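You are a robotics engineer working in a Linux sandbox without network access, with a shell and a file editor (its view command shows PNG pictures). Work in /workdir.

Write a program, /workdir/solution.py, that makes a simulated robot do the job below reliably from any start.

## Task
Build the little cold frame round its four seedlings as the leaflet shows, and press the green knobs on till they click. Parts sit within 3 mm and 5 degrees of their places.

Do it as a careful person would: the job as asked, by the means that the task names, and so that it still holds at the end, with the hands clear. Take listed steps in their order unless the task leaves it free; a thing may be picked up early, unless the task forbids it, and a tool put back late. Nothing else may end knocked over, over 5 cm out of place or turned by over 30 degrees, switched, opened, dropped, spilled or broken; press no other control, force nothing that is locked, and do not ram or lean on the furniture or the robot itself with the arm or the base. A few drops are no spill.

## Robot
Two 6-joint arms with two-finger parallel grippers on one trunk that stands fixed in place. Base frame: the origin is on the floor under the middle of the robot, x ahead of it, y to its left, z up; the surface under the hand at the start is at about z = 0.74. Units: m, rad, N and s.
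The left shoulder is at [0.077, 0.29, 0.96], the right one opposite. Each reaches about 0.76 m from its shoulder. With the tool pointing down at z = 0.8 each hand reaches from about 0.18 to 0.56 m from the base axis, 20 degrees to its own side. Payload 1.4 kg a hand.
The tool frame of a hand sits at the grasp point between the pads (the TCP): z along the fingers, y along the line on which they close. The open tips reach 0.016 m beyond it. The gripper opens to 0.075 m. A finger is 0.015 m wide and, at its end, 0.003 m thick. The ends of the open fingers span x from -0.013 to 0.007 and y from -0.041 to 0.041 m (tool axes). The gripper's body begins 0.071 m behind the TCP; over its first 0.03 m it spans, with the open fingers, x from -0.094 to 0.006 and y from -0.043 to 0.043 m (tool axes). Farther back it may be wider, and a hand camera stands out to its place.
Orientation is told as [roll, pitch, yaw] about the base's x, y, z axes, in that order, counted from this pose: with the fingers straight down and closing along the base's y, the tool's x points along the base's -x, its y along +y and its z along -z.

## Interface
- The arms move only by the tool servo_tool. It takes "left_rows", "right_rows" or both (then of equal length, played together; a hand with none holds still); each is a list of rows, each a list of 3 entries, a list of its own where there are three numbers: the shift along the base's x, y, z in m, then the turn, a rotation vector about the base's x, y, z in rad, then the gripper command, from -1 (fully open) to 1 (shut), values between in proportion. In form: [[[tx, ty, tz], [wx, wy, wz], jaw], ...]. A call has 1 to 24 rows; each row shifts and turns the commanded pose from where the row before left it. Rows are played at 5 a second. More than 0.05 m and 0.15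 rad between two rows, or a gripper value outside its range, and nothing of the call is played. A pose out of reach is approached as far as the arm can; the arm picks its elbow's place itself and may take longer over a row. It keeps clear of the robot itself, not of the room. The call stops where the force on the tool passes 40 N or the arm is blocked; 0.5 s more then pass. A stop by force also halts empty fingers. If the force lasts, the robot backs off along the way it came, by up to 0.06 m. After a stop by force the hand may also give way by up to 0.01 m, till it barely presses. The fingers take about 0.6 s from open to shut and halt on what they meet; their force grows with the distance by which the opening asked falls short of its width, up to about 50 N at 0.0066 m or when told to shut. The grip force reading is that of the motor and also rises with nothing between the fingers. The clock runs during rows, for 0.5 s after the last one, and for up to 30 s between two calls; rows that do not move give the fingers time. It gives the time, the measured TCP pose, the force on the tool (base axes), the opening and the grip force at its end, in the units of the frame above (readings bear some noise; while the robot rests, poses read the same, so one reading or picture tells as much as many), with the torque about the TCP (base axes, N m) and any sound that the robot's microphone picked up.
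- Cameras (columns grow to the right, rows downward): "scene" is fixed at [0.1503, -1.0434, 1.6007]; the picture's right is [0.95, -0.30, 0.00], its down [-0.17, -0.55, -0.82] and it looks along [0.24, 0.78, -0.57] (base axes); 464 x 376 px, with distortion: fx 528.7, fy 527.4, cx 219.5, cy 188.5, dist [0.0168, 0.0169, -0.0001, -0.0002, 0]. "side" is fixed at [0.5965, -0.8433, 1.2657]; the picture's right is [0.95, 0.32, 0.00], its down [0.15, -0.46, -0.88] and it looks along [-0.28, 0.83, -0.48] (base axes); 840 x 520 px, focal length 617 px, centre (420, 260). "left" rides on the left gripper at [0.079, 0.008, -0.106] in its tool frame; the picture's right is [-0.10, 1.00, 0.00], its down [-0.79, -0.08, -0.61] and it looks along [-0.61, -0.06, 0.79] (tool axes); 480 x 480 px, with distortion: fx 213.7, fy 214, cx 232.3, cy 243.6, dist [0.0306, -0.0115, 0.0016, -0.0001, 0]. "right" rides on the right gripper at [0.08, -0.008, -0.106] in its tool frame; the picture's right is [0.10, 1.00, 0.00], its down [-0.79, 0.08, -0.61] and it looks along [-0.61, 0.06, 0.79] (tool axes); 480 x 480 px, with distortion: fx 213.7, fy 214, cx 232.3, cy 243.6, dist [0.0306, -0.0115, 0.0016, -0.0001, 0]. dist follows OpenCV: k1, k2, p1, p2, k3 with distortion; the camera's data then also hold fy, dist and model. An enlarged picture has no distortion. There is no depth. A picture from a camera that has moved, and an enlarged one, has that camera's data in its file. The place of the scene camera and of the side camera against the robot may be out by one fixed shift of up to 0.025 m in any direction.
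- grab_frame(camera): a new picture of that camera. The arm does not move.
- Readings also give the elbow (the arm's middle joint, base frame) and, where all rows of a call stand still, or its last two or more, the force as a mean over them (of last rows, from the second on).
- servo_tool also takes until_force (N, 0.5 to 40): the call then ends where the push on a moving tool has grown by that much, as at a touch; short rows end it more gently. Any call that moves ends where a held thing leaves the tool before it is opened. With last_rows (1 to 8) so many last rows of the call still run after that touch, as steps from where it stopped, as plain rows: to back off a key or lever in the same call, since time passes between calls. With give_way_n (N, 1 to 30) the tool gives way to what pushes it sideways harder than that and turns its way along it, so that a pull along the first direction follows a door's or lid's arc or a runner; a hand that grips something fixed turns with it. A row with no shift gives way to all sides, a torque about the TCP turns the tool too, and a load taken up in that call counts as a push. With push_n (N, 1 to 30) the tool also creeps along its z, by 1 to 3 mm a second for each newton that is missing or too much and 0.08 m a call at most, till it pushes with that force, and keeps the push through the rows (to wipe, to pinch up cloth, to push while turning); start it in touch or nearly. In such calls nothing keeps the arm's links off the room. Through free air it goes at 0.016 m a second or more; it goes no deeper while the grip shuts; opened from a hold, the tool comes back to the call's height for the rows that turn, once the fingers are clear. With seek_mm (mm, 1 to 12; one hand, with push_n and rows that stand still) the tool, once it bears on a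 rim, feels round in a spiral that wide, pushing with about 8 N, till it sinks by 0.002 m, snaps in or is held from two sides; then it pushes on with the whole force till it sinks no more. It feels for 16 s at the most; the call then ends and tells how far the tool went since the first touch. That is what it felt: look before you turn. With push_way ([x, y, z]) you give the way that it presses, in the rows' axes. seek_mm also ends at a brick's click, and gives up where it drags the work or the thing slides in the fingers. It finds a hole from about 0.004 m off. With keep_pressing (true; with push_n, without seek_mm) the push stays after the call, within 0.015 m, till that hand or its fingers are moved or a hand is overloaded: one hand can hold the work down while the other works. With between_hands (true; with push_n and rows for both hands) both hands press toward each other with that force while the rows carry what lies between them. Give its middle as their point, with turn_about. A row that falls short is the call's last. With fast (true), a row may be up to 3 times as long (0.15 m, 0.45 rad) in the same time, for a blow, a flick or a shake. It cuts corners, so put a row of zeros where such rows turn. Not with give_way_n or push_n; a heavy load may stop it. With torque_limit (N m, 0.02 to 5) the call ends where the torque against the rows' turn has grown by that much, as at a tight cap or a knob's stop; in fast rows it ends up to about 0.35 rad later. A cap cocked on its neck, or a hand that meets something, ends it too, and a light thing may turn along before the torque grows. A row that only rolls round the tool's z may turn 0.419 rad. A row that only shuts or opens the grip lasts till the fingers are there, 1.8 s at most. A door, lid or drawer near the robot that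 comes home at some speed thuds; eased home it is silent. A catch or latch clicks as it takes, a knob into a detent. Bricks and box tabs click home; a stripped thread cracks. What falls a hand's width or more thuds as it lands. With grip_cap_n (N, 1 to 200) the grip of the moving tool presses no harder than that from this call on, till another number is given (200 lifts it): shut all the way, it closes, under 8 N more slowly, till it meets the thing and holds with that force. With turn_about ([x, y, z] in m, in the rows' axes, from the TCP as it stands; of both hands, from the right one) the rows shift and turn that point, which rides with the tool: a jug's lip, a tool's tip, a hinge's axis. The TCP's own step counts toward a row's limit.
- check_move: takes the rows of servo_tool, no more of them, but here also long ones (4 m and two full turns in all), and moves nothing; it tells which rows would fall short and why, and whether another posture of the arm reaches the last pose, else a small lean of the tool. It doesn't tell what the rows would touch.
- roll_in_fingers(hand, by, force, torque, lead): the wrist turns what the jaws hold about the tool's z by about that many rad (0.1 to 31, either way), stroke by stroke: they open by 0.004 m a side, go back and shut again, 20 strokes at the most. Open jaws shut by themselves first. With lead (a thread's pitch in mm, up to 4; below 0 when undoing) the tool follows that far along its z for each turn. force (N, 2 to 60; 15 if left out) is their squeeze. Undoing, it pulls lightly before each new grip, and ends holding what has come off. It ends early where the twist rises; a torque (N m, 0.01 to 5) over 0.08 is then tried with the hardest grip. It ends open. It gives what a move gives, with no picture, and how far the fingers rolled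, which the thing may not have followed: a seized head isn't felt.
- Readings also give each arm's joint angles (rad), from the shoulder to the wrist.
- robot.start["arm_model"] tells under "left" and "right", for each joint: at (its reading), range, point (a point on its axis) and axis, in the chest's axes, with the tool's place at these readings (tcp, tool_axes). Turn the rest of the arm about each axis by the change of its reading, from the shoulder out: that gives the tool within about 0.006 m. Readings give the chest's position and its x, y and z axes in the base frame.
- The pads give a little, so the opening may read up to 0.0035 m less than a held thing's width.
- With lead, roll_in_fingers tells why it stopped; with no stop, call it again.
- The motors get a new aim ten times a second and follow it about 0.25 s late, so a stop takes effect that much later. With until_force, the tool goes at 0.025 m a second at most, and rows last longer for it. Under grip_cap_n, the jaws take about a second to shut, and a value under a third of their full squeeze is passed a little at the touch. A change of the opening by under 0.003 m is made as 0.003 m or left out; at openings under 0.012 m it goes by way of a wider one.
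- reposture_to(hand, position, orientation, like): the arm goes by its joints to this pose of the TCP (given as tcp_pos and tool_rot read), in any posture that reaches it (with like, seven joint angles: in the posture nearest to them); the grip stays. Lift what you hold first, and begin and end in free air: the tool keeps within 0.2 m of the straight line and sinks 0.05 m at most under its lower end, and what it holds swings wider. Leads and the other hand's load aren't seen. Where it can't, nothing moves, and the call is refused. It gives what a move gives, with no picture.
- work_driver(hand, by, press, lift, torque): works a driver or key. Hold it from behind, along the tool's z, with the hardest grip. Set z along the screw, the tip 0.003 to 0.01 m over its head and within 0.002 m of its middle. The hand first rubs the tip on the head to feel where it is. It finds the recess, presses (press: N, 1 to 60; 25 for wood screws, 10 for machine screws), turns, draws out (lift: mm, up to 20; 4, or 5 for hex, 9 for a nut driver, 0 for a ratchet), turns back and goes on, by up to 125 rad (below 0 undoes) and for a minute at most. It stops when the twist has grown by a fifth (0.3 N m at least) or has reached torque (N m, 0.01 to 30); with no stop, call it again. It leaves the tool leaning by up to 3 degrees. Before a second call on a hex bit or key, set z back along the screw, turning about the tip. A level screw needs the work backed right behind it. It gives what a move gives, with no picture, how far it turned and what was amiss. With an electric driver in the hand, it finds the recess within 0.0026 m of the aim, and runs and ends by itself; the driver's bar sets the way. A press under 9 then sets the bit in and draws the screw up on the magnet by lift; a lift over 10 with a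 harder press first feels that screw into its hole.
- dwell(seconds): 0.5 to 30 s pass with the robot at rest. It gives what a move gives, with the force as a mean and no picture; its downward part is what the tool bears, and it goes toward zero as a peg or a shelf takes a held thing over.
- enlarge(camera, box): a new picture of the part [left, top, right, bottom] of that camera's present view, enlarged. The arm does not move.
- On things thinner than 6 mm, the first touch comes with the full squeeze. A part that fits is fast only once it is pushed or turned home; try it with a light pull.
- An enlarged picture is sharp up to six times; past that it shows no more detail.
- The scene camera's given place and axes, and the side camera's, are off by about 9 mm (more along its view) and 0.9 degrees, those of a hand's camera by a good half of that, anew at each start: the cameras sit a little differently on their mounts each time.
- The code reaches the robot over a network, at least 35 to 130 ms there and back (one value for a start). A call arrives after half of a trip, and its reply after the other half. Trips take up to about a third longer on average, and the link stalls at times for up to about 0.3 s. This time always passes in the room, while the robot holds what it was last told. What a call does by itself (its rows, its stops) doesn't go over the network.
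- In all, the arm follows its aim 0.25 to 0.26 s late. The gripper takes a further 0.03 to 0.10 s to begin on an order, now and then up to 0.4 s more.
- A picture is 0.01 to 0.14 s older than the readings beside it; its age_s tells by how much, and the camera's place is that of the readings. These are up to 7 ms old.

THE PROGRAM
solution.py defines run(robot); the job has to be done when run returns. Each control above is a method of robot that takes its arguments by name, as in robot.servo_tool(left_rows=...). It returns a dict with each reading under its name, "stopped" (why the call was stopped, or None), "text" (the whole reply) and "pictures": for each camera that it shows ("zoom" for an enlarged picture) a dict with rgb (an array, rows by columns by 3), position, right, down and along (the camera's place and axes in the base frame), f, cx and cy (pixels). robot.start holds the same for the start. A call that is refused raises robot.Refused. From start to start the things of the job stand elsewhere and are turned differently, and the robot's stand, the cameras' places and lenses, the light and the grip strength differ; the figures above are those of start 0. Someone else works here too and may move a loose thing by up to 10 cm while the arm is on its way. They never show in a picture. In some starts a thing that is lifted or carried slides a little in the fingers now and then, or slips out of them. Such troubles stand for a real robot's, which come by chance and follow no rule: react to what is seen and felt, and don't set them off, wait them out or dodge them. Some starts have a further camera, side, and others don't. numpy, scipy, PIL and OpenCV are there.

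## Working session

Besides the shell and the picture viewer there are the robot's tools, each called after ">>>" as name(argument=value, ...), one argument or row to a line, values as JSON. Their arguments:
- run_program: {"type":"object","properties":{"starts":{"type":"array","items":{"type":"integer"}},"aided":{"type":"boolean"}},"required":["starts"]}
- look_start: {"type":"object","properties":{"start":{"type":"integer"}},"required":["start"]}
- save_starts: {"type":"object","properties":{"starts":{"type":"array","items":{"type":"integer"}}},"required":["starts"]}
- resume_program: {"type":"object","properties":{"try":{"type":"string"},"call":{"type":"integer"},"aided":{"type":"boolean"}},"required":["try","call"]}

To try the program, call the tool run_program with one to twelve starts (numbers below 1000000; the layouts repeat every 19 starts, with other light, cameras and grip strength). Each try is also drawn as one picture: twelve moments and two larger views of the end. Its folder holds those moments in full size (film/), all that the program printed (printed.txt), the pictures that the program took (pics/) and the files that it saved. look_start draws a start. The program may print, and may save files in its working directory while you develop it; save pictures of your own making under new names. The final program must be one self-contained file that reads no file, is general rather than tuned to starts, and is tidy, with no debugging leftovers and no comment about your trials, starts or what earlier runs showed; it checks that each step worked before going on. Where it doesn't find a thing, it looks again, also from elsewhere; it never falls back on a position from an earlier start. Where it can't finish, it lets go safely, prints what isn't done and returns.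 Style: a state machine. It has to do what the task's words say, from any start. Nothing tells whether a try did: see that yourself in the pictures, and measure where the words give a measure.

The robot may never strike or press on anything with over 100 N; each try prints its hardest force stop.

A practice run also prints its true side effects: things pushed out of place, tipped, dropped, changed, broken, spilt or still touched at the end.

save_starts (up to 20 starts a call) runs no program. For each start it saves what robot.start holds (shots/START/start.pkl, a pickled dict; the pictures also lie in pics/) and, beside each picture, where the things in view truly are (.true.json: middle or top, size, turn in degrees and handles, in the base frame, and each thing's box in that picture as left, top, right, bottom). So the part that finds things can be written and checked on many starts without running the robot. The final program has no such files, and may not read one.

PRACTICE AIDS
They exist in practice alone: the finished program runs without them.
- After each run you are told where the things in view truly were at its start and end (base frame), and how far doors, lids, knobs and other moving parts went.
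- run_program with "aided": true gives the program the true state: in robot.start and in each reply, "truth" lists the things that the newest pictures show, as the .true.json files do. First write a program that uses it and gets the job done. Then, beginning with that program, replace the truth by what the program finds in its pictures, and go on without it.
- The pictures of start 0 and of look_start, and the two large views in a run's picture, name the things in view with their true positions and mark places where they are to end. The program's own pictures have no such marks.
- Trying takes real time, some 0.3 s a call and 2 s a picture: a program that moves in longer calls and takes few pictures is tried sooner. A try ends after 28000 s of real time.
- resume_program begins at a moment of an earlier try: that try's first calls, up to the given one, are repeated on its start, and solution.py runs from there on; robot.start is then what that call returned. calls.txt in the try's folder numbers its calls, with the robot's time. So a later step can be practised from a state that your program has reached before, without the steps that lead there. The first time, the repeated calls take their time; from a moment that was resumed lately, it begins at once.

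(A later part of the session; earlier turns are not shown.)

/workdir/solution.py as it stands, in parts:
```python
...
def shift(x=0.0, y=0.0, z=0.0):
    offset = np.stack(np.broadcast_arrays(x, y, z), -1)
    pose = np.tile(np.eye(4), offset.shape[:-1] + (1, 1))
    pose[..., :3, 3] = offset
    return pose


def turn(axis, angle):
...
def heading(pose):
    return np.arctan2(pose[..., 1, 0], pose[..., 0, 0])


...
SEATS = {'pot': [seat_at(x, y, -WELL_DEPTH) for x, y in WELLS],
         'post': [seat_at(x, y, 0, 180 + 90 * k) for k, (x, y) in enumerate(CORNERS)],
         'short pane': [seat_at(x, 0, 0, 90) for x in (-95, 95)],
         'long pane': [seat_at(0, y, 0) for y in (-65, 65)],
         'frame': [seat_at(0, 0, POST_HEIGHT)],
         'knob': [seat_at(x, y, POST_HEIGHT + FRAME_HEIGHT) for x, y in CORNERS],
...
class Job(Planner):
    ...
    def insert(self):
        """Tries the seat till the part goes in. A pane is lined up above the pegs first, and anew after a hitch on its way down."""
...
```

>>> run_program(
  starts=[240,242,243,244,245,246,247,248,249,250,251,252],
)

```text
start 240: the program ran to its end; ended at 1143 s after 957 calls; force stops 0; side effects: none; picture: runs/080_start240/film.png
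truly, at the start (base frame, m): frame base middle [0.448, 0.042, 0.751], turned -2.0 degrees; potted seedling middle [0.63, -0.011, 0.776], turned 107.0 degrees; potted seedling middle [0.452, -0.379, 0.776], turned -97.0 degrees; potted seedling middle [0.533, -0.456, 0.776], turned -111.0 degrees; potted seedling middle [0.373, -0.46, 0.776], turned -58.0 degrees; corner post middle [0.511, -0.139, 0.814], turned -150.0 degrees; corner post middle [0.54, -0.188, 0.814], turned 120.0 degrees; corner post middle [0.568, -0.236, 0.814], turned -150.0 degrees; corner post middle [0.596, -0.284, 0.814], turned 120.0 degrees; short pane middle [0.51, 0.319, 0.791], turned -93.0 degrees; short pane middle [0.55, 0.317, 0.791], turned -93.0 degrees; long pane middle [0.59, 0.315, 0.791], turned -93.0 degrees; long pane middle [0.63, 0.312, 0.791], turned -93.0 degrees; top frame middle [0.372, 0.338, 0.748], turned -89.0 degrees; frame lid middle [0.344, -0.178, 0.755], turned -73.0 degrees; frame lid middle [0.345, -0.297, 0.755], turned -83.0 degrees
truly, at the end (base frame, m): frame base middle [0.41, 0.045, 0.751], turned -2.0 degrees; potted seedling middle [0.37, 0.077, 0.788], turned 90.0 degrees; potted seedling middle [0.454, 0.074, 0.788], turned -81.0 degrees; potted seedling middle [0.368, 0.015, 0.788], turned -53.0 degrees; potted seedling middle [0.452, 0.015, 0.788], turned 15.0 degrees; corner post middle [0.313, -0.018, 0.814], turned -2.0 degrees; corner post middle [0.507, 0.107, 0.814], turned 178.0 degrees; corner post middle [0.317, 0.113, 0.814], turned -92.0 degrees; corner post middle [0.503, -0.023, 0.814], turned 88.0 degrees; short pane middle [0.506, 0.041, 0.807], turned 88.0 degrees; short pane middle [0.315, 0.048, 0.807], turned 88.0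 degrees; long pane middle [0.412, 0.109, 0.807], turned 178.0 degrees; long pane middle [0.409, -0.021, 0.807], turned 178.0 degrees; top frame middle [0.411, 0.045, 0.862], turned 178.0 degrees; frame lid middle [0.455, 0.045, 0.88], turned -2.0 degrees; frame lid middle [0.366, 0.047, 0.88], turned -1.0 degrees
Setback: the lift of the lid was stopped: stopped in row 2 (right hand): the held thing left the tool; the commanded pose is now the measured one.
Done: all parts are in their places, and each knob has clicked.

start 242: the program ran to its end; ended at 979 s after 808 calls; force stops 0; side effects: none; picture: runs/080_start242/film.png
truly, at the start (base frame, m): frame base middle [0.446, 0.173, 0.751], turned -88.0 degrees; potted seedling middle [0.678, -0.044, 0.776], turned 73.0 degrees; potted seedling middle [0.602, 0.117, 0.776], turned 134.0 degrees; potted seedling middle [0.297, -0.264, 0.776], turned 179.0 degrees; potted seedling middle [0.466, -0.242, 0.776], turned 81.0 degrees; corner post middle [0.531, 0.007, 0.814], turned 179.0 degrees; corner post middle [0.53, -0.049, 0.814], turned 89.0 degrees; corner post middle [0.529, -0.105, 0.814], turned 179.0 degrees; corner post middle [0.529, -0.161, 0.814], turned 89.0 degrees; short pane middle [0.484, 0.454, 0.791], turned -90.0 degrees; short pane middle [0.524, 0.455, 0.791], turned -90.0 degrees; long pane middle [0.564, 0.455, 0.791], turned -90.0 degrees; long pane middle [0.604, 0.455, 0.791], turned -90.0 degrees; top frame middle [0.348, 0.449, 0.748], turned -92.0 degrees; frame lid middle [0.386, -0.017, 0.755], turned -100.0 degrees; frame lid middle [0.304, -0.141, 0.755], turned 97.0 degrees
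truly, at the end (base frame, m): frame base middle [0.446, 0.173, 0.751], turned -88.0 degrees; potted seedling middle [0.415, 0.215, 0.788], turned 45.0 degrees; potted seedling middle [0.479, 0.132, 0.788], turned 46.0 degrees; potted seedling middle [0.476, 0.215, 0.788], turned -132.0 degrees; potted seedling middle [0.417, 0.131, 0.788], turned 143.0 degrees; corner post middle [0.378, 0.266, 0.814], turned -89.0 degrees; corner post middle [0.515, 0.08, 0.814], turned 92.0 degrees; corner post middle [0.508, 0.27, 0.814], turned -178.0 degrees; corner post middle [0.385, 0.076, 0.814], turned 2.0 degrees; short pane middle [0.45, 0.078, 0.807], turned -178.0 degrees; short pane middle [0.443, 0.268, 0.807], turned -178.0 degrees; long pane middle [0.381, 0.17, 0.807], turned 92.0 degrees; long pane middle [0.511, 0.175, 0.807], turned 92.0 degrees; top frame middle [0.446, 0.173, 0.862], turned -88.0 degrees; frame lid middle [0.444, 0.217, 0.88], turned -88.0 degrees; frame lid middle [0.448, 0.128, 0.88], turned 93.0 degrees
Done: all parts are in their places, and each knob has clicked.

start 243: the program ran to its end; ended at 1002 s after 808 calls; force stops 0; side effects: none; picture: runs/080_start243/film.png
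truly, at the start (base frame, m): frame base middle [0.434, 0.161, 0.751], turned -83.0 degrees; potted seedling middle [0.752, -0.027, 0.776], turned -171.0 degrees; potted seedling middle [0.453, -0.103, 0.776], turned -23.0 degrees; potted seedling middle [0.427, -0.193, 0.776], turned -155.0 degrees; potted seedling middle [0.391, -0.326, 0.776], turned 97.0 degrees; corner post middle [0.543, -0.02, 0.814], turned 175.0 degrees; corner post middle [0.538, -0.076, 0.814], turned 85.0 degrees; corner post middle [0.534, -0.132, 0.814], turned 175.0 degrees; corner post middle [0.529, -0.187, 0.814], turned 85.0 degrees; short pane middle [0.496, 0.446, 0.791], turned -81.0 degrees; short pane middle [0.536, 0.452, 0.791], turned -81.0 degrees; long pane middle [0.575, 0.459, 0.791], turned -81.0 degrees; long pane middle [0.615, 0.465, 0.791], turned -81.0 degrees; top frame middle [0.355, 0.484, 0.748], turned -93.0 degrees; frame lid middle [0.317, -0.03, 0.755], turned -91.0 degrees; frame lid middle [0.302, -0.171, 0.755], turned -82.0 degrees
truly, at the end (base frame, m): frame base middle [0.434, 0.161, 0.751], turned -83.0 degrees; potted seedling middle [0.4, 0.2, 0.788], turned -151.0 degrees; potted seedling middle [0.459, 0.205, 0.788], turned -62.0 degrees; potted seedling middle [0.408, 0.116, 0.788], turned -89.0 degrees; potted seedling middle [0.469, 0.124, 0.788], turned 89.0 degrees; corner post middle [0.487, 0.263, 0.814], turned -173.0 degrees; corner post middle [0.51, 0.074, 0.814], turned 97.0 degrees; corner post middle [0.358, 0.247, 0.814], turned -83.0 degrees; corner post middle [0.381, 0.059, 0.814], turned 8.0 degrees; short pane middle [0.446, 0.066, 0.807], turned -173.0 degrees; short pane middle [0.423, 0.255, 0.807], turned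 -173.0 degrees; long pane middle [0.498, 0.168, 0.807], turned 97.0 degrees; long pane middle [0.369, 0.152, 0.807], turned 97.0 degrees; top frame middle [0.434, 0.161, 0.862], turned -83.0 degrees; frame lid middle [0.428, 0.204, 0.88], turned -83.0 degrees; frame lid middle [0.438, 0.116, 0.88], turned -83.0 degrees
Done: all parts are in their places, and each knob has clicked.

start 244: the program ran to its end; ended at 1068 s after 905 calls; force stops 0; side effects: none; picture: runs/080_start244/film.png
truly, at the start (base frame, m): frame base middle [0.429, 0.036, 0.751], turned -177.0 degrees; potted seedling middle [0.402, -0.134, 0.776], turned -78.0 degrees; potted seedling middle [0.371, -0.323, 0.776], turned -18.0 degrees; potted seedling middle [0.369, -0.226, 0.776], turned 72.0 degrees; potted seedling middle [0.259, -0.411, 0.776], turned 162.0 degrees; corner post middle [0.514, -0.116, 0.814], turned 179.0 degrees; corner post middle [0.513, -0.172, 0.814], turned 89.0 degrees; corner post middle [0.512, -0.228, 0.814], turned 179.0 degrees; corner post middle [0.511, -0.284, 0.814], turned 89.0 degrees; short pane middle [0.432, 0.255, 0.791], turned -92.0 degrees; short pane middle [0.472, 0.254, 0.791], turned -92.0 degrees; long pane middle [0.511, 0.252, 0.791], turned -92.0 degrees; long pane middle [0.551, 0.251, 0.791], turned -92.0 degrees; top frame middle [0.309, 0.309, 0.748], turned -88.0 degrees; frame lid middle [0.268, -0.123, 0.755], turned 84.0 degrees; frame lid middle [0.268, -0.228, 0.755], turned -96.0 degrees
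truly, at the end (base frame, m): frame base middle [0.429, 0.036, 0.751], turned -177.0 degrees; potted seedling middle [0.389, 0.004, 0.788], turned -14.0 degrees; potted seedling middle [0.385, 0.065, 0.788], turned -15.0 degrees; potted seedling middle [0.474, 0.009, 0.788], turned 76.0 degrees; potted seedling middle [0.469, 0.068, 0.788], turned -45.0 degrees; corner post middle [0.52, 0.106, 0.814], turned -175.0 degrees; corner post middle [0.338, -0.034, 0.814], turned 5.0 degrees; corner post middle [0.33, 0.096, 0.814], turned -86.0 degrees; corner post middle [0.527, -0.023, 0.814], turned 94.0 degrees; short pane middle [0.524, 0.042, 0.807], turned -87.0 degrees; short pane middle [0.334, 0.031, 0.807], turned -87.0 degrees; long pane middle [0.432, -0.029, 0.807], turned 3.0 degrees; long pane middle [0.425, 0.101, 0.807], turned 3.0 degrees; top frame middle [0.428, 0.036, 0.862], turned -177.0 degrees; frame lid middle [0.474, 0.038, 0.88], turned 3.0 degrees; frame lid middle [0.383, 0.034, 0.88], turned 3.0 degrees
Done: all parts are in their places, and each knob has clicked.

start 245: the program ran to its end; ended at 1318 s after 1066 calls; force stops 0; side effects: none; picture: runs/080_start245/film.png
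truly, at the start (base frame, m): frame base middle [0.489, 0.064, 0.751], turned -89.0 degrees; potted seedling middle [0.554, -0.385, 0.776], turned -47.0 degrees; potted seedling middle [0.461, -0.32, 0.776], turned -139.0 degrees; potted seedling middle [0.665, 0.059, 0.776], turned -13.0 degrees; potted seedling middle [0.37, -0.325, 0.776], turned -151.0 degrees; corner post middle [0.599, -0.104, 0.814], turned -172.0 degrees; corner post middle [0.607, -0.159, 0.814], turned 98.0 degrees; corner post middle [0.614, -0.215, 0.814], turned -172.0 degrees; corner post middle [0.622, -0.27, 0.814], turned 98.0 degrees; short pane middle [0.524, 0.274, 0.791], turned -73.0 degrees; short pane middle [0.562, 0.285, 0.791], turned -73.0 degrees; long pane middle [0.601, 0.297, 0.791], turned -73.0 degrees; long pane middle [0.639, 0.308, 0.791], turned -73.0 degrees; top frame middle [0.382, 0.368, 0.748], turned -95.0 degrees; frame lid middle [0.413, -0.125, 0.755], turned -77.0 degrees; frame lid middle [0.361, -0.227, 0.755], turned -94.0 degrees
truly, at the end (base frame, m): frame base middle [0.45, 0.069, 0.751], turned -66.0 degrees; potted seedling middle [0.441, 0.018, 0.788], turned -20.0 degrees; potted seedling middle [0.405, 0.094, 0.788], turned -85.0 degrees; potted seedling middle [0.461, 0.119, 0.788], turned -34.0 degrees; potted seedling middle [0.493, 0.043, 0.788], turned -172.0 degrees; corner post middle [0.47, 0.182, 0.814], turned -155.0 degrees; corner post middle [0.43, -0.044, 0.814], turned 23.0 degrees; corner post middle [0.352, 0.129, 0.814], turned -66.0 degrees; corner post middle [0.549, 0.009, 0.814], turned 114.0 degrees; short pane middle [0.49, -0.018, 0.807], turned 24.0 degrees; short pane middle [0.411, 0.156, 0.807], turned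 24.0 degrees; long pane middle [0.391, 0.043, 0.807], turned -65.0 degrees; long pane middle [0.51, 0.096, 0.807], turned -66.0 degrees; top frame middle [0.45, 0.069, 0.862], turned -66.0 degrees; frame lid middle [0.469, 0.028, 0.88], turned -66.0 degrees; frame lid middle [0.432, 0.11, 0.88], turned -66.0 degrees
Setback: the pot is not where it should be.
Done: all parts are in their places, and each knob has clicked.

start 246: the program ran to its end; ended at 1084 s after 880 calls; force stops 0; side effects: none; picture: runs/080_start246/film.png
truly, at the start (base frame, m): frame base middle [0.443, 0.17, 0.751], turned -75.0 degrees; potted seedling middle [0.689, -0.199, 0.776], turned -45.0 degrees; potted seedling middle [0.427, -0.125, 0.776], turned -27.0 degrees; potted seedling middle [0.561, -0.296, 0.776], turned -134.0 degrees; potted seedling middle [0.339, -0.232, 0.776], turned 58.0 degrees; corner post middle [0.534, -0.02, 0.814], turned 175.0 degrees; corner post middle [0.529, -0.076, 0.814], turned 85.0 degrees; corner post middle [0.524, -0.132, 0.814], turned 175.0 degrees; corner post middle [0.52, -0.187, 0.814], turned 85.0 degrees; short pane middle [0.466, 0.423, 0.791], turned -83.0 degrees; short pane middle [0.505, 0.428, 0.791], turned -83.0 degrees; long pane middle [0.545, 0.432, 0.791], turned -83.0 degrees; long pane middle [0.585, 0.437, 0.791], turned -83.0 degrees; top frame middle [0.33, 0.438, 0.748], turned -91.0 degrees; frame lid middle [0.453, -0.293, 0.755], turned 1.0 degrees; frame lid middle [0.312, -0.101, 0.755], turned -158.0 degrees
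truly, at the end (base frame, m): frame base middle [0.444, 0.17, 0.751], turned -75.0 degrees; potted seedling middle [0.483, 0.137, 0.788], turned 15.0 degrees; potted seedling middle [0.404, 0.202, 0.788], turned 18.0 degrees; potted seedling middle [0.424, 0.123, 0.788], turned -89.0 degrees; potted seedling middle [0.463, 0.217, 0.788], turned 74.0 degrees; corner post middle [0.53, 0.094, 0.814], turned 105.0 degrees; corner post middle [0.404, 0.062, 0.814], turned 14.0 degrees; corner post middle [0.357, 0.245, 0.814], turned -76.0 degrees; corner post middle [0.483, 0.279, 0.814], turned -166.0 degrees; short pane middle [0.467, 0.078, 0.807], turned -165.0 degrees; short pane middle [0.42, 0.262, 0.807], turned -166.0 degrees; long pane middle [0.38, 0.154, 0.807], turned 105.0 degrees; long pane middle [0.506, 0.187, 0.807], turned 104.0 degrees; top frame middle [0.443, 0.17, 0.862], turned -76.0 degrees; frame lid middle [0.455, 0.127, 0.88], turned 105.0 degrees; frame lid middle [0.433, 0.213, 0.88], turned -75.0 degrees
Done: all parts are in their places, and each knob has clicked.

start 247: the program ran to its end; ended at 1124 s after 878 calls; force stops 0; side effects: none; picture: runs/080_start247/film.png
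truly, at the start (base frame, m): frame base middle [0.434, 0.069, 0.751], turned -81.0 degrees; potted seedling middle [0.565, -0.408, 0.776], turned 4.0 degrees; potted seedling middle [0.555, -0.266, 0.776], turned 143.0 degrees; potted seedling middle [0.723, -0.251, 0.776], turned -22.0 degrees; potted seedling middle [0.365, -0.383, 0.776], turned 34.0 degrees; corner post middle [0.425, -0.125, 0.814], turned -166.0 degrees; corner post middle [0.438, -0.179, 0.814], turned 104.0 degrees; corner post middle [0.452, -0.234, 0.814], turned -166.0 degrees; corner post middle [0.466, -0.288, 0.814], turned 104.0 degrees; short pane middle [0.516, 0.361, 0.791], turned -91.0 degrees; short pane middle [0.556, 0.36, 0.791], turned -91.0 degrees; long pane middle [0.596, 0.36, 0.791], turned -91.0 degrees; long pane middle [0.636, 0.359, 0.791], turned -91.0 degrees; top frame middle [0.354, 0.36, 0.748], turned -88.0 degrees; frame lid middle [0.301, -0.135, 0.755], turned -85.0 degrees; frame lid middle [0.317, -0.232, 0.755], turned -85.0 degrees
truly, at the end (base frame, m): frame base middle [0.434, 0.069, 0.751], turned -81.0 degrees; potted seedling middle [0.411, 0.022, 0.788], turned 59.0 degrees; potted seedling middle [0.456, 0.116, 0.788], turned -42.0 degrees; potted seedling middle [0.472, 0.033, 0.788], turned 77.0 degrees; potted seedling middle [0.399, 0.106, 0.788], turned 43.0 degrees; corner post middle [0.483, 0.174, 0.814], turned -171.0 degrees; corner post middle [0.386, -0.036, 0.814], turned 9.0 degrees; corner post middle [0.355, 0.152, 0.814], turned -81.0 degrees; corner post middle [0.514, -0.014, 0.814], turned 100.0 degrees; short pane middle [0.451, -0.025, 0.807], turned -170.0 degrees; short pane middle [0.419, 0.163, 0.807], turned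 -170.0 degrees; long pane middle [0.371, 0.058, 0.807], turned 100.0 degrees; long pane middle [0.498, 0.08, 0.807], turned 99.0 degrees; top frame middle [0.435, 0.069, 0.862], turned -81.0 degrees; frame lid middle [0.443, 0.026, 0.88], turned -81.0 degrees; frame lid middle [0.428, 0.112, 0.88], turned -81.0 degrees
Setback: the lid is not where it should be.
Setback: the lid is not where it should be.
Done: all parts are in their places, and each knob has clicked.

start 248: the program ran to its end; ended at 1161 s after 975 calls; force stops 0; side effects: none; picture: runs/080_start248/film.png
truly, at the start (base frame, m): frame base middle [0.456, 0.121, 0.751], turned -91.0 degrees; potted seedling middle [0.489, -0.288, 0.776], turned -95.0 degrees; potted seedling middle [0.687, -0.217, 0.776], turned -49.0 degrees; potted seedling middle [0.296, -0.261, 0.776], turned -7.0 degrees; potted seedling middle [0.393, -0.256, 0.776], turned -18.0 degrees; corner post middle [0.512, -0.052, 0.814], turned -173.0 degrees; corner post middle [0.519, -0.107, 0.814], turned 97.0 degrees; corner post middle [0.526, -0.163, 0.814], turned -173.0 degrees; corner post middle [0.532, -0.218, 0.814], turned 97.0 degrees; short pane middle [0.473, 0.392, 0.791], turned -98.0 degrees; short pane middle [0.512, 0.386, 0.791], turned -98.0 degrees; long pane middle [0.552, 0.381, 0.791], turned -98.0 degrees; long pane middle [0.592, 0.375, 0.791], turned -98.0 degrees; top frame middle [0.329, 0.396, 0.748], turned -80.0 degrees; frame lid middle [0.34, -0.062, 0.755], turned -86.0 degrees; frame lid middle [0.28, -0.159, 0.755], turned 92.0 degrees
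truly, at the end (base frame, m): frame base middle [0.456, 0.121, 0.751], turned -91.0 degrees; potted seedling middle [0.487, 0.079, 0.788], turned -51.0 degrees; potted seedling middle [0.428, 0.164, 0.788], turned -81.0 degrees; potted seedling middle [0.486, 0.163, 0.788], turned 37.0 degrees; potted seedling middle [0.426, 0.08, 0.788], turned 72.0 degrees; corner post middle [0.523, 0.215, 0.814], turned 180.0 degrees; corner post middle [0.39, 0.027, 0.814], turned -1.0 degrees; corner post middle [0.392, 0.217, 0.814], turned -90.0 degrees; corner post middle [0.52, 0.025, 0.814], turned 90.0 degrees; short pane middle [0.456, 0.025, 0.807], turned 179.0 degrees; short pane middle [0.458, 0.216, 0.807], turned 179.0 degrees; long pane middle [0.392, 0.122, 0.807], turned 89.0 degrees; long pane middle [0.521, 0.12, 0.807], turned 89.0 degrees; top frame middle [0.456, 0.121, 0.862], turned -91.0 degrees; frame lid middle [0.457, 0.166, 0.88], turned -91.0 degrees; frame lid middle [0.455, 0.077, 0.88], turned 89.0 degrees
Setback: no grasp gets a long pane to its place.
Done: all parts are in their places, and each knob has clicked.

start 249: the program ran to its end; ended at 1032 s after 911 calls; force stops 0; side effects: none; picture: runs/080_start249/film.png
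truly, at the start (base frame, m): frame base middle [0.355, 0.015, 0.751], turned -91.0 degrees; potted seedling middle [0.616, -0.165, 0.776], turned 34.0 degrees; potted seedling middle [0.415, -0.152, 0.776], turned 13.0 degrees; potted seedling middle [0.361, -0.423, 0.776], turned 114.0 degrees; potted seedling middle [0.385, -0.286, 0.776], turned -63.0 degrees; corner post middle [0.496, -0.118, 0.814], turned 179.0 degrees; corner post middle [0.495, -0.174, 0.814], turned 89.0 degrees; corner post middle [0.494, -0.23, 0.814], turned 179.0 degrees; corner post middle [0.494, -0.286, 0.814], turned 89.0 degrees; short pane middle [0.426, 0.301, 0.791], turned -73.0 degrees; short pane middle [0.465, 0.312, 0.791], turned -73.0 degrees; long pane middle [0.503, 0.324, 0.791], turned -73.0 degrees; long pane middle [0.541, 0.335, 0.791], turned -73.0 degrees; top frame middle [0.275, 0.298, 0.748], turned -89.0 degrees; frame lid middle [0.277, -0.185, 0.755], turned -91.0 degrees; frame lid middle [0.283, -0.312, 0.755], turned -97.0 degrees
truly, at the end (base frame, m): frame base middle [0.355, 0.015, 0.751], turned -91.0 degrees; potted seedling middle [0.384, -0.027, 0.788], turned 49.0 degrees; potted seedling middle [0.324, -0.027, 0.788], turned -32.0 degrees; potted seedling middle [0.326, 0.058, 0.788], turned 144.0 degrees; potted seedling middle [0.387, 0.057, 0.788], turned 27.0 degrees; corner post middle [0.421, 0.108, 0.814], turned 179.0 degrees; corner post middle [0.288, -0.08, 0.814], turned -1.0 degrees; corner post middle [0.291, 0.11, 0.814], turned -91.0 degrees; corner post middle [0.419, -0.082, 0.814], turned 89.0 degrees; short pane middle [0.354, -0.081, 0.807], turned -1.0 degrees; short pane middle [0.357, 0.109, 0.807], turned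 -1.0 degrees; long pane middle [0.42, 0.013, 0.807], turned -91.0 degrees; long pane middle [0.29, 0.015, 0.807], turned -91.0 degrees; top frame middle [0.355, 0.015, 0.862], turned -91.0 degrees; frame lid middle [0.355, 0.058, 0.88], turned -91.0 degrees; frame lid middle [0.353, -0.031, 0.88], turned -91.0 degrees
Done: all parts are in their places, and each knob has clicked.

start 250: the program ran to its end; ended at 1051 s after 828 calls; force stops 0; side effects: none; picture: runs/080_start250/film.png
truly, at the start (base frame, m): frame base middle [0.429, 0.229, 0.751], turned 87.0 degrees; potted seedling middle [0.393, -0.159, 0.776], turned 50.0 degrees; potted seedling middle [0.294, -0.194, 0.776], turned -172.0 degrees; potted seedling middle [0.263, 0.199, 0.776], turned 179.0 degrees; potted seedling middle [0.41, -0.248, 0.776], turned 82.0 degrees; corner post middle [0.521, 0.061, 0.814], turned -178.0 degrees; corner post middle [0.522, 0.005, 0.814], turned 92.0 degrees; corner post middle [0.524, -0.051, 0.814], turned -178.0 degrees; corner post middle [0.526, -0.107, 0.814], turned 92.0 degrees; short pane middle [0.449, 0.51, 0.791], turned -79.0 degrees; short pane middle [0.488, 0.518, 0.791], turned -79.0 degrees; long pane middle [0.527, 0.526, 0.791], turned -79.0 degrees; long pane middle [0.566, 0.533, 0.791], turned -79.0 degrees; top frame middle [0.317, 0.506, 0.748], turned -91.0 degrees; frame lid middle [0.272, 0.036, 0.755], turned -87.0 degrees; frame lid middle [0.338, -0.065, 0.755], turned -95.0 degrees
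truly, at the end (base frame, m): frame base middle [0.429, 0.229, 0.751], turned 87.0 degrees; potted seedling middle [0.457, 0.185, 0.788], turned 92.0 degrees; potted seedling middle [0.46, 0.269, 0.788], turned -116.0 degrees; potted seedling middle [0.402, 0.272, 0.788], turned -80.0 degrees; potted seedling middle [0.395, 0.19, 0.788], turned 168.0 degrees; corner post middle [0.369, 0.327, 0.814], turned -93.0 degrees; corner post middle [0.499, 0.319, 0.814], turned 177.0 degrees; corner post middle [0.488, 0.13, 0.814], turned 87.0 degrees; corner post middle [0.358, 0.138, 0.814], turned -2.0 degrees; short pane middle [0.424, 0.133, 0.807], turned 176.0 degrees; short pane middle [0.435, 0.324, 0.807], turned 177.0 degrees; long pane middle [0.494, 0.225, 0.807], turned 87.0 degrees; long pane middle [0.363, 0.232, 0.807], turned 87.0 degrees; top frame middle [0.429, 0.228, 0.862], turned -93.0 degrees; frame lid middle [0.428, 0.184, 0.88], turned -93.0 degrees; frame lid middle [0.432, 0.272, 0.88], turned -94.0 degrees
Done: all parts are in their places, and each knob has clicked.

start 251: the program ran to its end; ended at 1146 s after 938 calls; force stops 0; side effects: none; picture: runs/080_start251/film.png
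truly, at the start (base frame, m): frame base middle [0.495, -0.064, 0.751], turned 170.0 degrees; potted seedling middle [0.29, -0.175, 0.776], turned 77.0 degrees; potted seedling middle [0.412, -0.44, 0.776], turned 84.0 degrees; potted seedling middle [0.589, -0.512, 0.776], turned 102.0 degrees; potted seedling middle [0.471, -0.286, 0.776], turned -92.0 degrees; corner post middle [0.54, -0.211, 0.814], turned 180.0 degrees; corner post middle [0.54, -0.267, 0.814], turned 90.0 degrees; corner post middle [0.54, -0.323, 0.814], turned 180.0 degrees; corner post middle [0.54, -0.379, 0.814], turned 90.0 degrees; short pane middle [0.492, 0.261, 0.791], turned -87.0 degrees; short pane middle [0.532, 0.263, 0.791], turned -87.0 degrees; long pane middle [0.572, 0.265, 0.791], turned -87.0 degrees; long pane middle [0.612, 0.267, 0.791], turned -87.0 degrees; top frame middle [0.374, 0.246, 0.748], turned -89.0 degrees; frame lid middle [0.363, -0.278, 0.755], turned -64.0 degrees; frame lid middle [0.315, -0.446, 0.755], turned -8.0 degrees
truly, at the end (base frame, m): frame base middle [0.465, -0.046, 0.751], turned 168.0 degrees; potted seedling middle [0.502, -0.084, 0.788], turned 6.0 degrees; potted seedling middle [0.512, -0.024, 0.788], turned 72.0 degrees; potted seedling middle [0.419, -0.067, 0.788], turned 152.0 degrees; potted seedling middle [0.431, -0.008, 0.788], turned -58.0 degrees; corner post middle [0.385, 0.037, 0.814], turned -101.0 degrees; corner post middle [0.571, -0.002, 0.814], turned 169.0 degrees; corner post middle [0.359, -0.091, 0.814], turned -12.0 degrees; corner post middle [0.545, -0.129, 0.814], turned 78.0 degrees; short pane middle [0.559, -0.065, 0.807], turned -101.0 degrees; short pane middle [0.373, -0.027, 0.807],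 turned -102.0 degrees; long pane middle [0.452, -0.11, 0.807], turned -12.0 degrees; long pane middle [0.478, 0.017, 0.807], turned -12.0 degrees; top frame middle [0.465, -0.047, 0.862], turned 169.0 degrees; frame lid middle [0.421, -0.037, 0.88], turned -11.0 degrees; frame lid middle [0.509, -0.056, 0.88], turned -11.0 degrees
Done: all parts are in their places, and each knob has clicked.

start 252: the program ran to its end; ended at 1230 s after 1002 calls; force stops 0; side effects: none; picture: runs/080_start252/film.png
truly, at the start (base frame, m): frame base middle [0.44, -0.03, 0.751], turned -90.0 degrees; potted seedling middle [0.284, -0.124, 0.776], turned -68.0 degrees; potted seedling middle [0.322, -0.463, 0.776], turned 125.0 degrees; potted seedling middle [0.575, -0.082, 0.776], turned -176.0 degrees; potted seedling middle [0.563, -0.484, 0.776], turned 11.0 degrees; corner post middle [0.549, -0.187, 0.814], turned 177.0 degrees; corner post middle [0.546, -0.243, 0.814], turned 87.0 degrees; corner post middle [0.543, -0.299, 0.814], turned 177.0 degrees; corner post middle [0.54, -0.355, 0.814], turned 87.0 degrees; short pane middle [0.491, 0.2, 0.791], turned -54.0 degrees; short pane middle [0.523, 0.223, 0.791], turned -54.0 degrees; long pane middle [0.555, 0.247, 0.791], turned -54.0 degrees; long pane middle [0.588, 0.27, 0.791], turned -54.0 degrees; top frame middle [0.325, 0.225, 0.748], turned -90.0 degrees; frame lid middle [0.314, -0.225, 0.755], turned -119.0 degrees; frame lid middle [0.441, -0.247, 0.755], turned 173.0 degrees
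truly, at the end (base frame, m): frame base middle [0.44, -0.03, 0.751], turned -90.0 degrees; potted seedling middle [0.47, 0.012, 0.788], turned -54.0 degrees; potted seedling middle [0.409, 0.013, 0.788], turned 126.0 degrees; potted seedling middle [0.411, -0.071, 0.788], turned -176.0 degrees; potted seedling middle [0.469, -0.073, 0.788], turned 55.0 degrees; corner post middle [0.375, 0.065, 0.814], turned -90.0 degrees; corner post middle [0.375, -0.125, 0.814], turned 0.0 degrees; corner post middle [0.505, 0.065, 0.814], turned -179.0 degrees; corner post middle [0.505, -0.125, 0.814], turned 90.0 degrees; short pane middle [0.44, -0.125, 0.807], turned 0.0 degrees; short pane middle [0.44, 0.065, 0.807], turned 0.0 degrees; long pane middle [0.505, -0.03, 0.807], turned -90.0 degrees; long pane middle [0.375, -0.03, 0.807], turned -90.0 degrees; top frame middle [0.44, -0.03, 0.862], turned -90.0 degrees; frame lid middle [0.441, 0.014, 0.88], turned -90.0 degrees; frame lid middle [0.441, -0.075, 0.88], turned -90.0 degrees
Setback: the knob is not where it should be.
Done: all parts are in their places, and each knob has clicked.
```

```bash
cd /workdir; ls runs/080_start240 runs/080_start240/film; grep -n "SEATS" -A14 solution.py | sed -n 1,50p; for s in 240 242 243 244 245 246 247 248 249 250 251 252; do echo -n "$s "; grep -c -i -E "click|snap" runs/080_start$s/calls.txt; done; tail -3 runs/080_start240/calls.txt | cut -c1-400
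```

```text
runs/080_start240:
calls.txt
film
film.png
pics
printed.txt
solution.py

runs/080_start240/film:
00_0s.png
01_38s.png
02_80s.png
03_133s.png
04_191s.png
05_267s.png
06_374s.png
07_518s.png
08_714s.png
09_842s.png
10_985s.png
11_1143s.png
1515:SEATS = {'pot': [seat_at(x, y, -WELL_DEPTH) for x, y in WELLS],
1516-         'post': [seat_at(x, y, 0, 180 + 90 * k) for k, (x, y) in enumerate(CORNERS)],
1517-         'short pane': [seat_at(x, 0, 0, 90) for x in (-95, 95)],
1518-         'long pane': [seat_at(0, y, 0) for y in (-65, 65)],
1519-         'frame': [seat_at(0, 0, POST_HEIGHT)],
1520-         'knob': [seat_at(x, y, POST_HEIGHT + FRAME_HEIGHT) for x, y in CORNERS],
1521-         'lid': [seat_at(x, 0, POST_HEIGHT + LEDGE) for x in (-44.5, 44.5)]}
1522-
1523-
1524-BATCH = 300
1525-
1526-
1527-def rate(arm, tools, rise, opening, obstacles=None, care=1.0):
1528-    """What it costs to bring the hand straight down to each of the tool poses; infinite where it can't be done."""
1529-    costs, gap = np.full(tools.shape[:-2], np.inf), (3 * care - 2) * MM
--
1600:        self.seats = {kind: [Seat(kind, offset, self.base) for offset in offsets] for kind, offsets in SEATS.items()}
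1601-
1602-    def top_out(self, top):
1603-        """Once the frame is on its seat, it holds the posts, and the knobs and lids go where it has their places."""
1604-        for seat in self.seats['post'] + self.seats['knob'] + self.seats['lid']:
1605-            seat.offset, seat.parent = inverse(top.offset) @ seat.offset, top.part
1606-            if seat.part:
1607-                seat.part.offset, seat.part.parent = seat.offset, seat.parent
1608-
1609-    def free_seats(self, kind):
1610-        return [seat for seat in self.seats[kind] if seat.part is None]
1611-
1612-    def unseat(self, thing):
1613-        for seat in self.seats[thing.kind]:
1614-            if seat.part is thing:
--
1664:        others = [other for other in self.loose(*SEATS) if other is not thing]
1665-        return clearance([Thing(thing.kind, shift(z=np.linspace(0, seat.hover, 4)) @ seat.pose)], others, table=False).min() < 1 * MM
1666-
1667-    def move_of(self, thing, seat, costs):
1668-        arm, style, bearing = np.unravel_index(costs.argmin(), costs.shape)
1669-        return Move(self.arms[arm], thing, handling_at(thing.kind, thing.pose).grasps[style, bearing], seat)
1670-
1671-    def table_stops(self, thing, rest=STANDING):
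1672-        """Free places on the table for the thing in this way of resting. Tight ones cost more."""
1673-        yaws = (0, 90)[:1 + bool(thing.shape.symmetry)] if rest is STANDING else range(0, 360, 45)
1674-        x, y, yaw = grid(np.arange(0.27, 0.6, 0.03), np.arange(-0.42, 0.48, 0.03), yaws).T
1675-        poses = shift(x, y, TABLE) @ turn('z', yaw * DEG) @ rest
1676-        room = clearance([Thing(thing.kind, poses)], self.fixtures(thing), table=False) * self.on_table(poses) * self.on_table(shift(x, y))
1677-        return [Seat(thing.kind, poses[k], None, 3 * ramp(room[k], 0.032, 0.015)) for k in np.argsort(-room)[:400] if room[k] > 0.015]
1678-
--
2409:        self.lost = [thing for thing in self.loose(*SEATS) if thing in self.lost + lost]
2410-        return self.choose
240 0
242 0
243 0
244 0
245 0
246 0
247 0
248 0
249 0
250 0
251 0
252 0
955 1136.6 s enlarge
956 1140.0 s servo_tool
957 1143.0 s servo_tool
```

View /workdir/runs/080_start240/film.png

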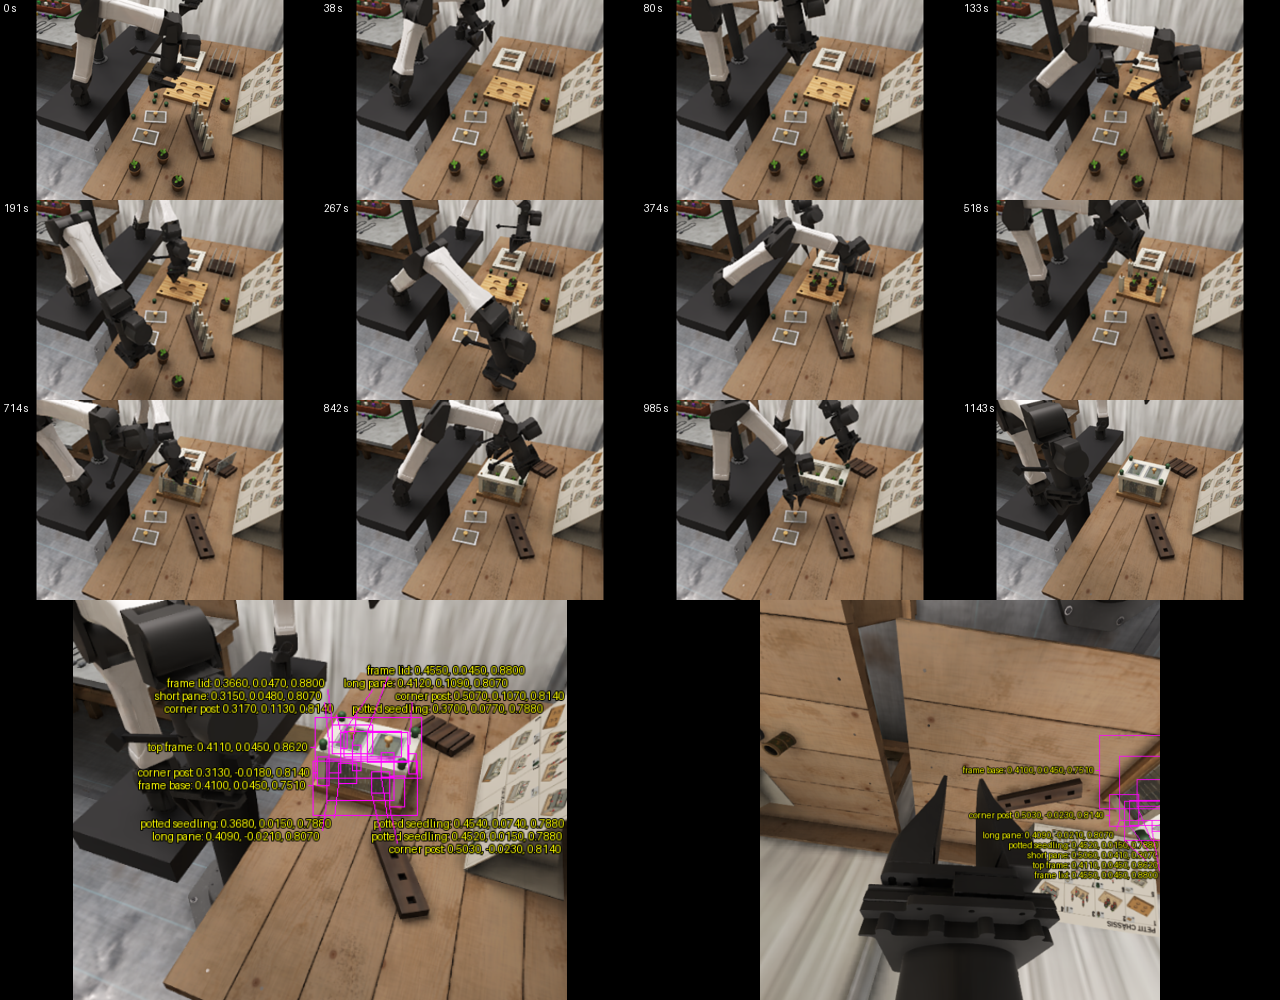

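```bash
cd /workdir; cat > /tmp/chk.py <<'E'
import numpy as np, sys
sys.path.insert(0,'/workdir')
import solution as S
# base; 4 pots; 4 posts; 2 short; 2 long; frame; 2 lids : x y yaw
D={
240:"410 45 -2;370 77 0;454 74 0;368 15 0;452 15 0;313 -18 -2;507 107 178;317 113 -92;503 -23 88;506 41 88;315 48 88;412 109 178;409 -21 178;411 45 178;455 45 -2;366 47 -1",
242:"446 173 -88;415 215 0;479 132 0;476 215 0;417 131 0;378 266 -89;515 80 92;508 270 -178;385 76 2;450 78 -178;443 268 -178;381 170 92;511 175 92;446 173 -88;444 217 -88;448 128 93",
243:"434 161 -83;400 200 0;459 205 0;408 116 0;469 124 0;487 263 -173;510 74 97;358 247 -83;381 59 8;446 66 -173;423 255 -173;498 168 97;369 152 97;434 161 -83;428 204 -83;438 116 -83",
244:"429 36 -177;389 4 0;385 65 0;474 9 0;469 68 0;520 106 -175;338 -34 5;330 96 -86;527 -23 94;524 42 -87;334 31 -87;432 -29 3;425 101 3;428 36 -177;474 38 3;383 34 3",
245:"450 69 -66;441 18 0;405 94 0;461 119 0;493 43 0;470 182 -155;430 -44 23;352 129 -66;549 9 114;490 -18 24;411 156 24;391 43 -65;510 96 -66;450 69 -66;469 28 -66;432 110 -66",
246:"444 170 -75;483 137 0;404 202 0;424 123 0;463 217 0;530 94 105;404 62 14;357 245 -76;483 279 -166;467 78 -165;420 262 -166;380 154 105;506 187 104;443 170 -76;455 127 105;433 213 -75",
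247:"434 69 -81;411 22 0;456 116 0;472 33 0;399 106 0;483 174 -171;386 -36 9;355 152 -81;514 -14 100;451 -25 -170;419 163 -170;371 58 100;498 80 99;435 69 -81;443 26 -81;428 112 -81",
248:"456 121 -91;487 79 0;428 164 0;486 163 0;426 80 0;523 215 180;390 27 -1;392 217 -90;520 25 90;456 25 179;458 216 179;392 122 89;521 120 89;456 121 -91;457 166 -91;455 77 89",
249:"355 15 -91;384 -27 0;324 -27 0;326 58 0;387 57 0;421 108 179;288 -80 -1;291 110 -91;419 -82 89;354 -81 -1;357 109 -1;420 13 -91;290 15 -91;355 15 -91;355 58 -91;353 -31 -91",
250:"429 229 87;457 185 0;460 269 0;402 272 0;395 190 0;369 327 -93;499 319 177;488 130 87;358 138 -2;424 133 176;435 324 177;494 225 87;363 232 87;429 228 -93;428 184 -93;432 272 -94",
251:"465 -46 168;502 -84 0;512 -24 0;419 -67 0;431 -8 0;385 37 -101;571 -2 169;359 -91 -12;545 -129 78;559 -65 -101;373 -27 -102;452 -110 -12;478 17 -12;465 -47 169;421 -37 -11;509 -56 -11",
252:"440 -30 -90;470 12 0;409 13 0;411 -71 0;469 -73 0;375 65 -90;375 -125 0;505 65 -179;505 -125 90;440 -125 0;440 65 0;505 -30 -90;375 -30 -90;440 -30 -90;441 14 -90;441 -75 -90"}
K=['pot']*4+['post']*4+['short pane']*2+['long pane']*2+['frame']+['lid']*2
for s,t in D.items():
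    r=np.array([[float(v) for v in p.split()] for p in t.split(';')])
    B=S.shift(r[0,0]/1e3,r[0,1]/1e3)@S.turn('z',r[0,2]*S.DEG)
    w={};a={}
    for k,p in zip(K,r[1:]):
        seats=[B@o for o in S.SEATS[k]]
        d=[np.hypot(*(q[:2,3]*1e3-p[:2])) for q in seats]; q=seats[int(np.argmin(d))]
        sym={'pot':None,'post':360}.get(k,180)
        e=0 if sym is None else abs((p[2]-S.heading(q)/S.DEG+sym/2)%sym-sym/2)
        w[k]=max(w.get(k,0),min(d));a[k]=max(a.get(k,0),e)
    print(s,' '.join(f'{k}:{w[k]:.1f}mm/{a[k]:.0f}' for k in w))
E
python /tmp/chk.py; rm -rf __pycache__
python - <<'E'
from PIL import Image, ImageDraw
import glob, json, numpy as np
tiles=[]
for s in [240,242,243,244,245,246,247,248,249,250,251,252]:
    fs=sorted(glob.glob(f'/workdir/runs/080_start{s}/pics/*.png'), key=lambda f:int(f.split('/')[-1].split('_')[0]))
    im=Image.open(fs[-1]).convert('RGB'); im.thumbnail((400,400))
    t=Image.new('RGB',(400,400)); t.paste(im,(0,0)); ImageDraw.Draw(t).text((4,4),str(s),fill=(255,255,0)); tiles.append(t)
o=Image.new('RGB',(1600,1200))
for i,t in enumerate(tiles): o.paste(t,(i%4*400,i//4*400))
o.save('/workdir/view/ends080.png')
E
```

```text
240 pot:1.8mm/0 post:1.4mm/0 short pane:1.3mm/0 long pane:1.6mm/0 frame:1.0mm/0 lid:1.6mm/1
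242 pot:1.8mm/0 post:0.8mm/1 short pane:0.7mm/0 long pane:0.7mm/0 frame:0.0mm/0 lid:0.7mm/1
243 pot:1.4mm/0 post:0.6mm/1 short pane:0.8mm/0 long pane:1.2mm/0 frame:0.0mm/0 lid:1.6mm/0
244 pot:1.7mm/0 post:1.0mm/2 short pane:1.0mm/0 long pane:0.6mm/0 frame:1.0mm/0 lid:1.6mm/0
245 pot:1.5mm/0 post:1.0mm/1 short pane:1.4mm/0 long pane:0.8mm/1 frame:0.0mm/0 lid:1.0mm/0
246 pot:2.3mm/0 post:1.9mm/1 short pane:1.6mm/1 long pane:1.5mm/1 frame:1.0mm/1 lid:0.5mm/0
247 pot:2.0mm/0 post:1.7mm/1 short pane:2.1mm/1 long pane:1.5mm/1 frame:1.0mm/0 lid:2.3mm/0
248 pot:1.8mm/0 post:0.7mm/1 short pane:1.9mm/0 long pane:1.0mm/0 frame:0.0mm/0 lid:0.6mm/0
249 pot:1.4mm/0 post:1.3mm/0 short pane:1.2mm/0 long pane:1.1mm/0 frame:0.0mm/0 lid:1.9mm/0
250 pot:2.3mm/0 post:1.5mm/1 short pane:1.1mm/1 long pane:1.2mm/0 frame:1.0mm/0 lid:1.6mm/1
251 pot:2.2mm/0 post:1.3mm/1 short pane:1.3mm/1 long pane:0.8mm/0 frame:1.0mm/1 lid:0.9mm/1
252 pot:1.4mm/0 post:0.0mm/1 short pane:0.0mm/0 long pane:0.0mm/0 frame:0.0mm/0 lid:1.1mm/0
```

View /workdir/view/ends080.png

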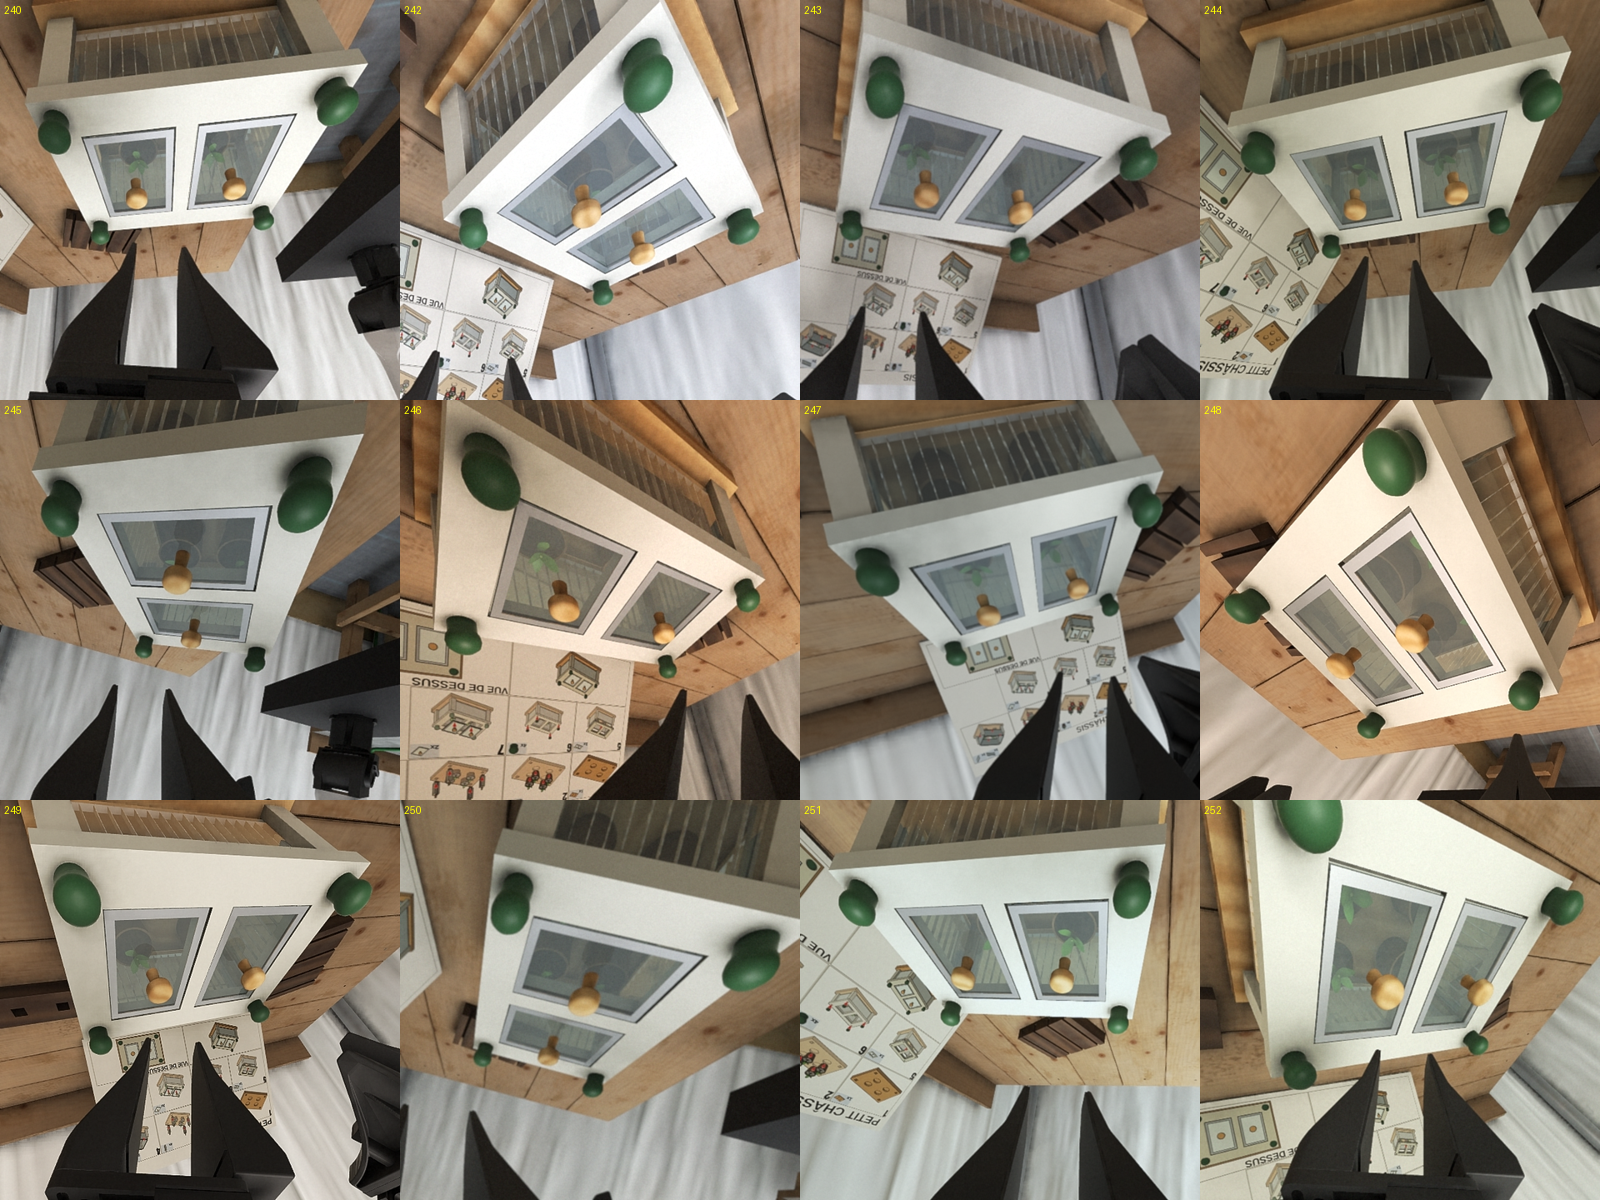

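```bash
cd /workdir; for s in 245 247 248 252; do echo == $s; cat runs/080_start$s/printed.txt; ls runs/080_start$s/film | tr '\n' ' '; echo; ls runs/080_start$s/pics | grep -c scene; ls runs/080_start$s/pics | sed 's/^[0-9]*_//' | sort | uniq -c; done; cmp solution.py runs/080_start240/solution.py && echo same
```

```text
== 245
Setback: the pot is not where it should be.
Done: all parts are in their places, and each knob has clicked.
00_0s.png 01_38s.png 02_88s.png 03_139s.png 04_211s.png 05_295s.png 06_461s.png 07_635s.png 08_786s.png 09_920s.png 10_1137s.png 11_1318s.png 
2
      1 left.json
      1 left.png
      1 right.json
      1 right.png
      1 scene.json
      1 scene.png
      1 side.json
      1 side.png
    409 zoom.json
    409 zoom.png
== 247
Setback: the lid is not where it should be.
Setback: the lid is not where it should be.
Done: all parts are in their places, and each knob has clicked.
00_0s.png 01_42s.png 02_81s.png 03_130s.png 04_184s.png 05_253s.png 06_400s.png 07_558s.png 08_733s.png 09_859s.png 10_1005s.png 11_1124s.png 
2
      1 left.json
      1 left.png
      1 right.json
      1 right.png
      1 scene.json
      1 scene.png
      1 side.json
      1 side.png
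    350 zoom.json
    350 zoom.png
== 248
Setback: no grasp gets a long pane to its place.
Done: all parts are in their places, and each knob has clicked.
00_0s.png 01_39s.png 02_81s.png 03_145s.png 04_203s.png 05_283s.png 06_391s.png 07_537s.png 08_714s.png 09_883s.png 10_1033s.png 11_1161s.png 
2
      1 left.json
      1 left.png
      1 right.json
      1 right.png
      1 scene.json
      1 scene.png
      1 side.json
      1 side.png
    385 zoom.json
    385 zoom.png
== 252
Setback: the knob is not where it should be.
Done: all parts are in their places, and each knob has clicked.
00_0s.png 01_38s.png 02_76s.png 03_147s.png 04_216s.png 05_303s.png 06_417s.png 07_579s.png 08_755s.png 09_932s.png 10_1088s.png 11_1230s.png 
2
      1 left.json
      1 left.png
      1 right.json
      1 right.png
      1 scene.json
      1 scene.png
      1 side.json
      1 side.png
    380 zoom.json
    380 zoom.png
same
```

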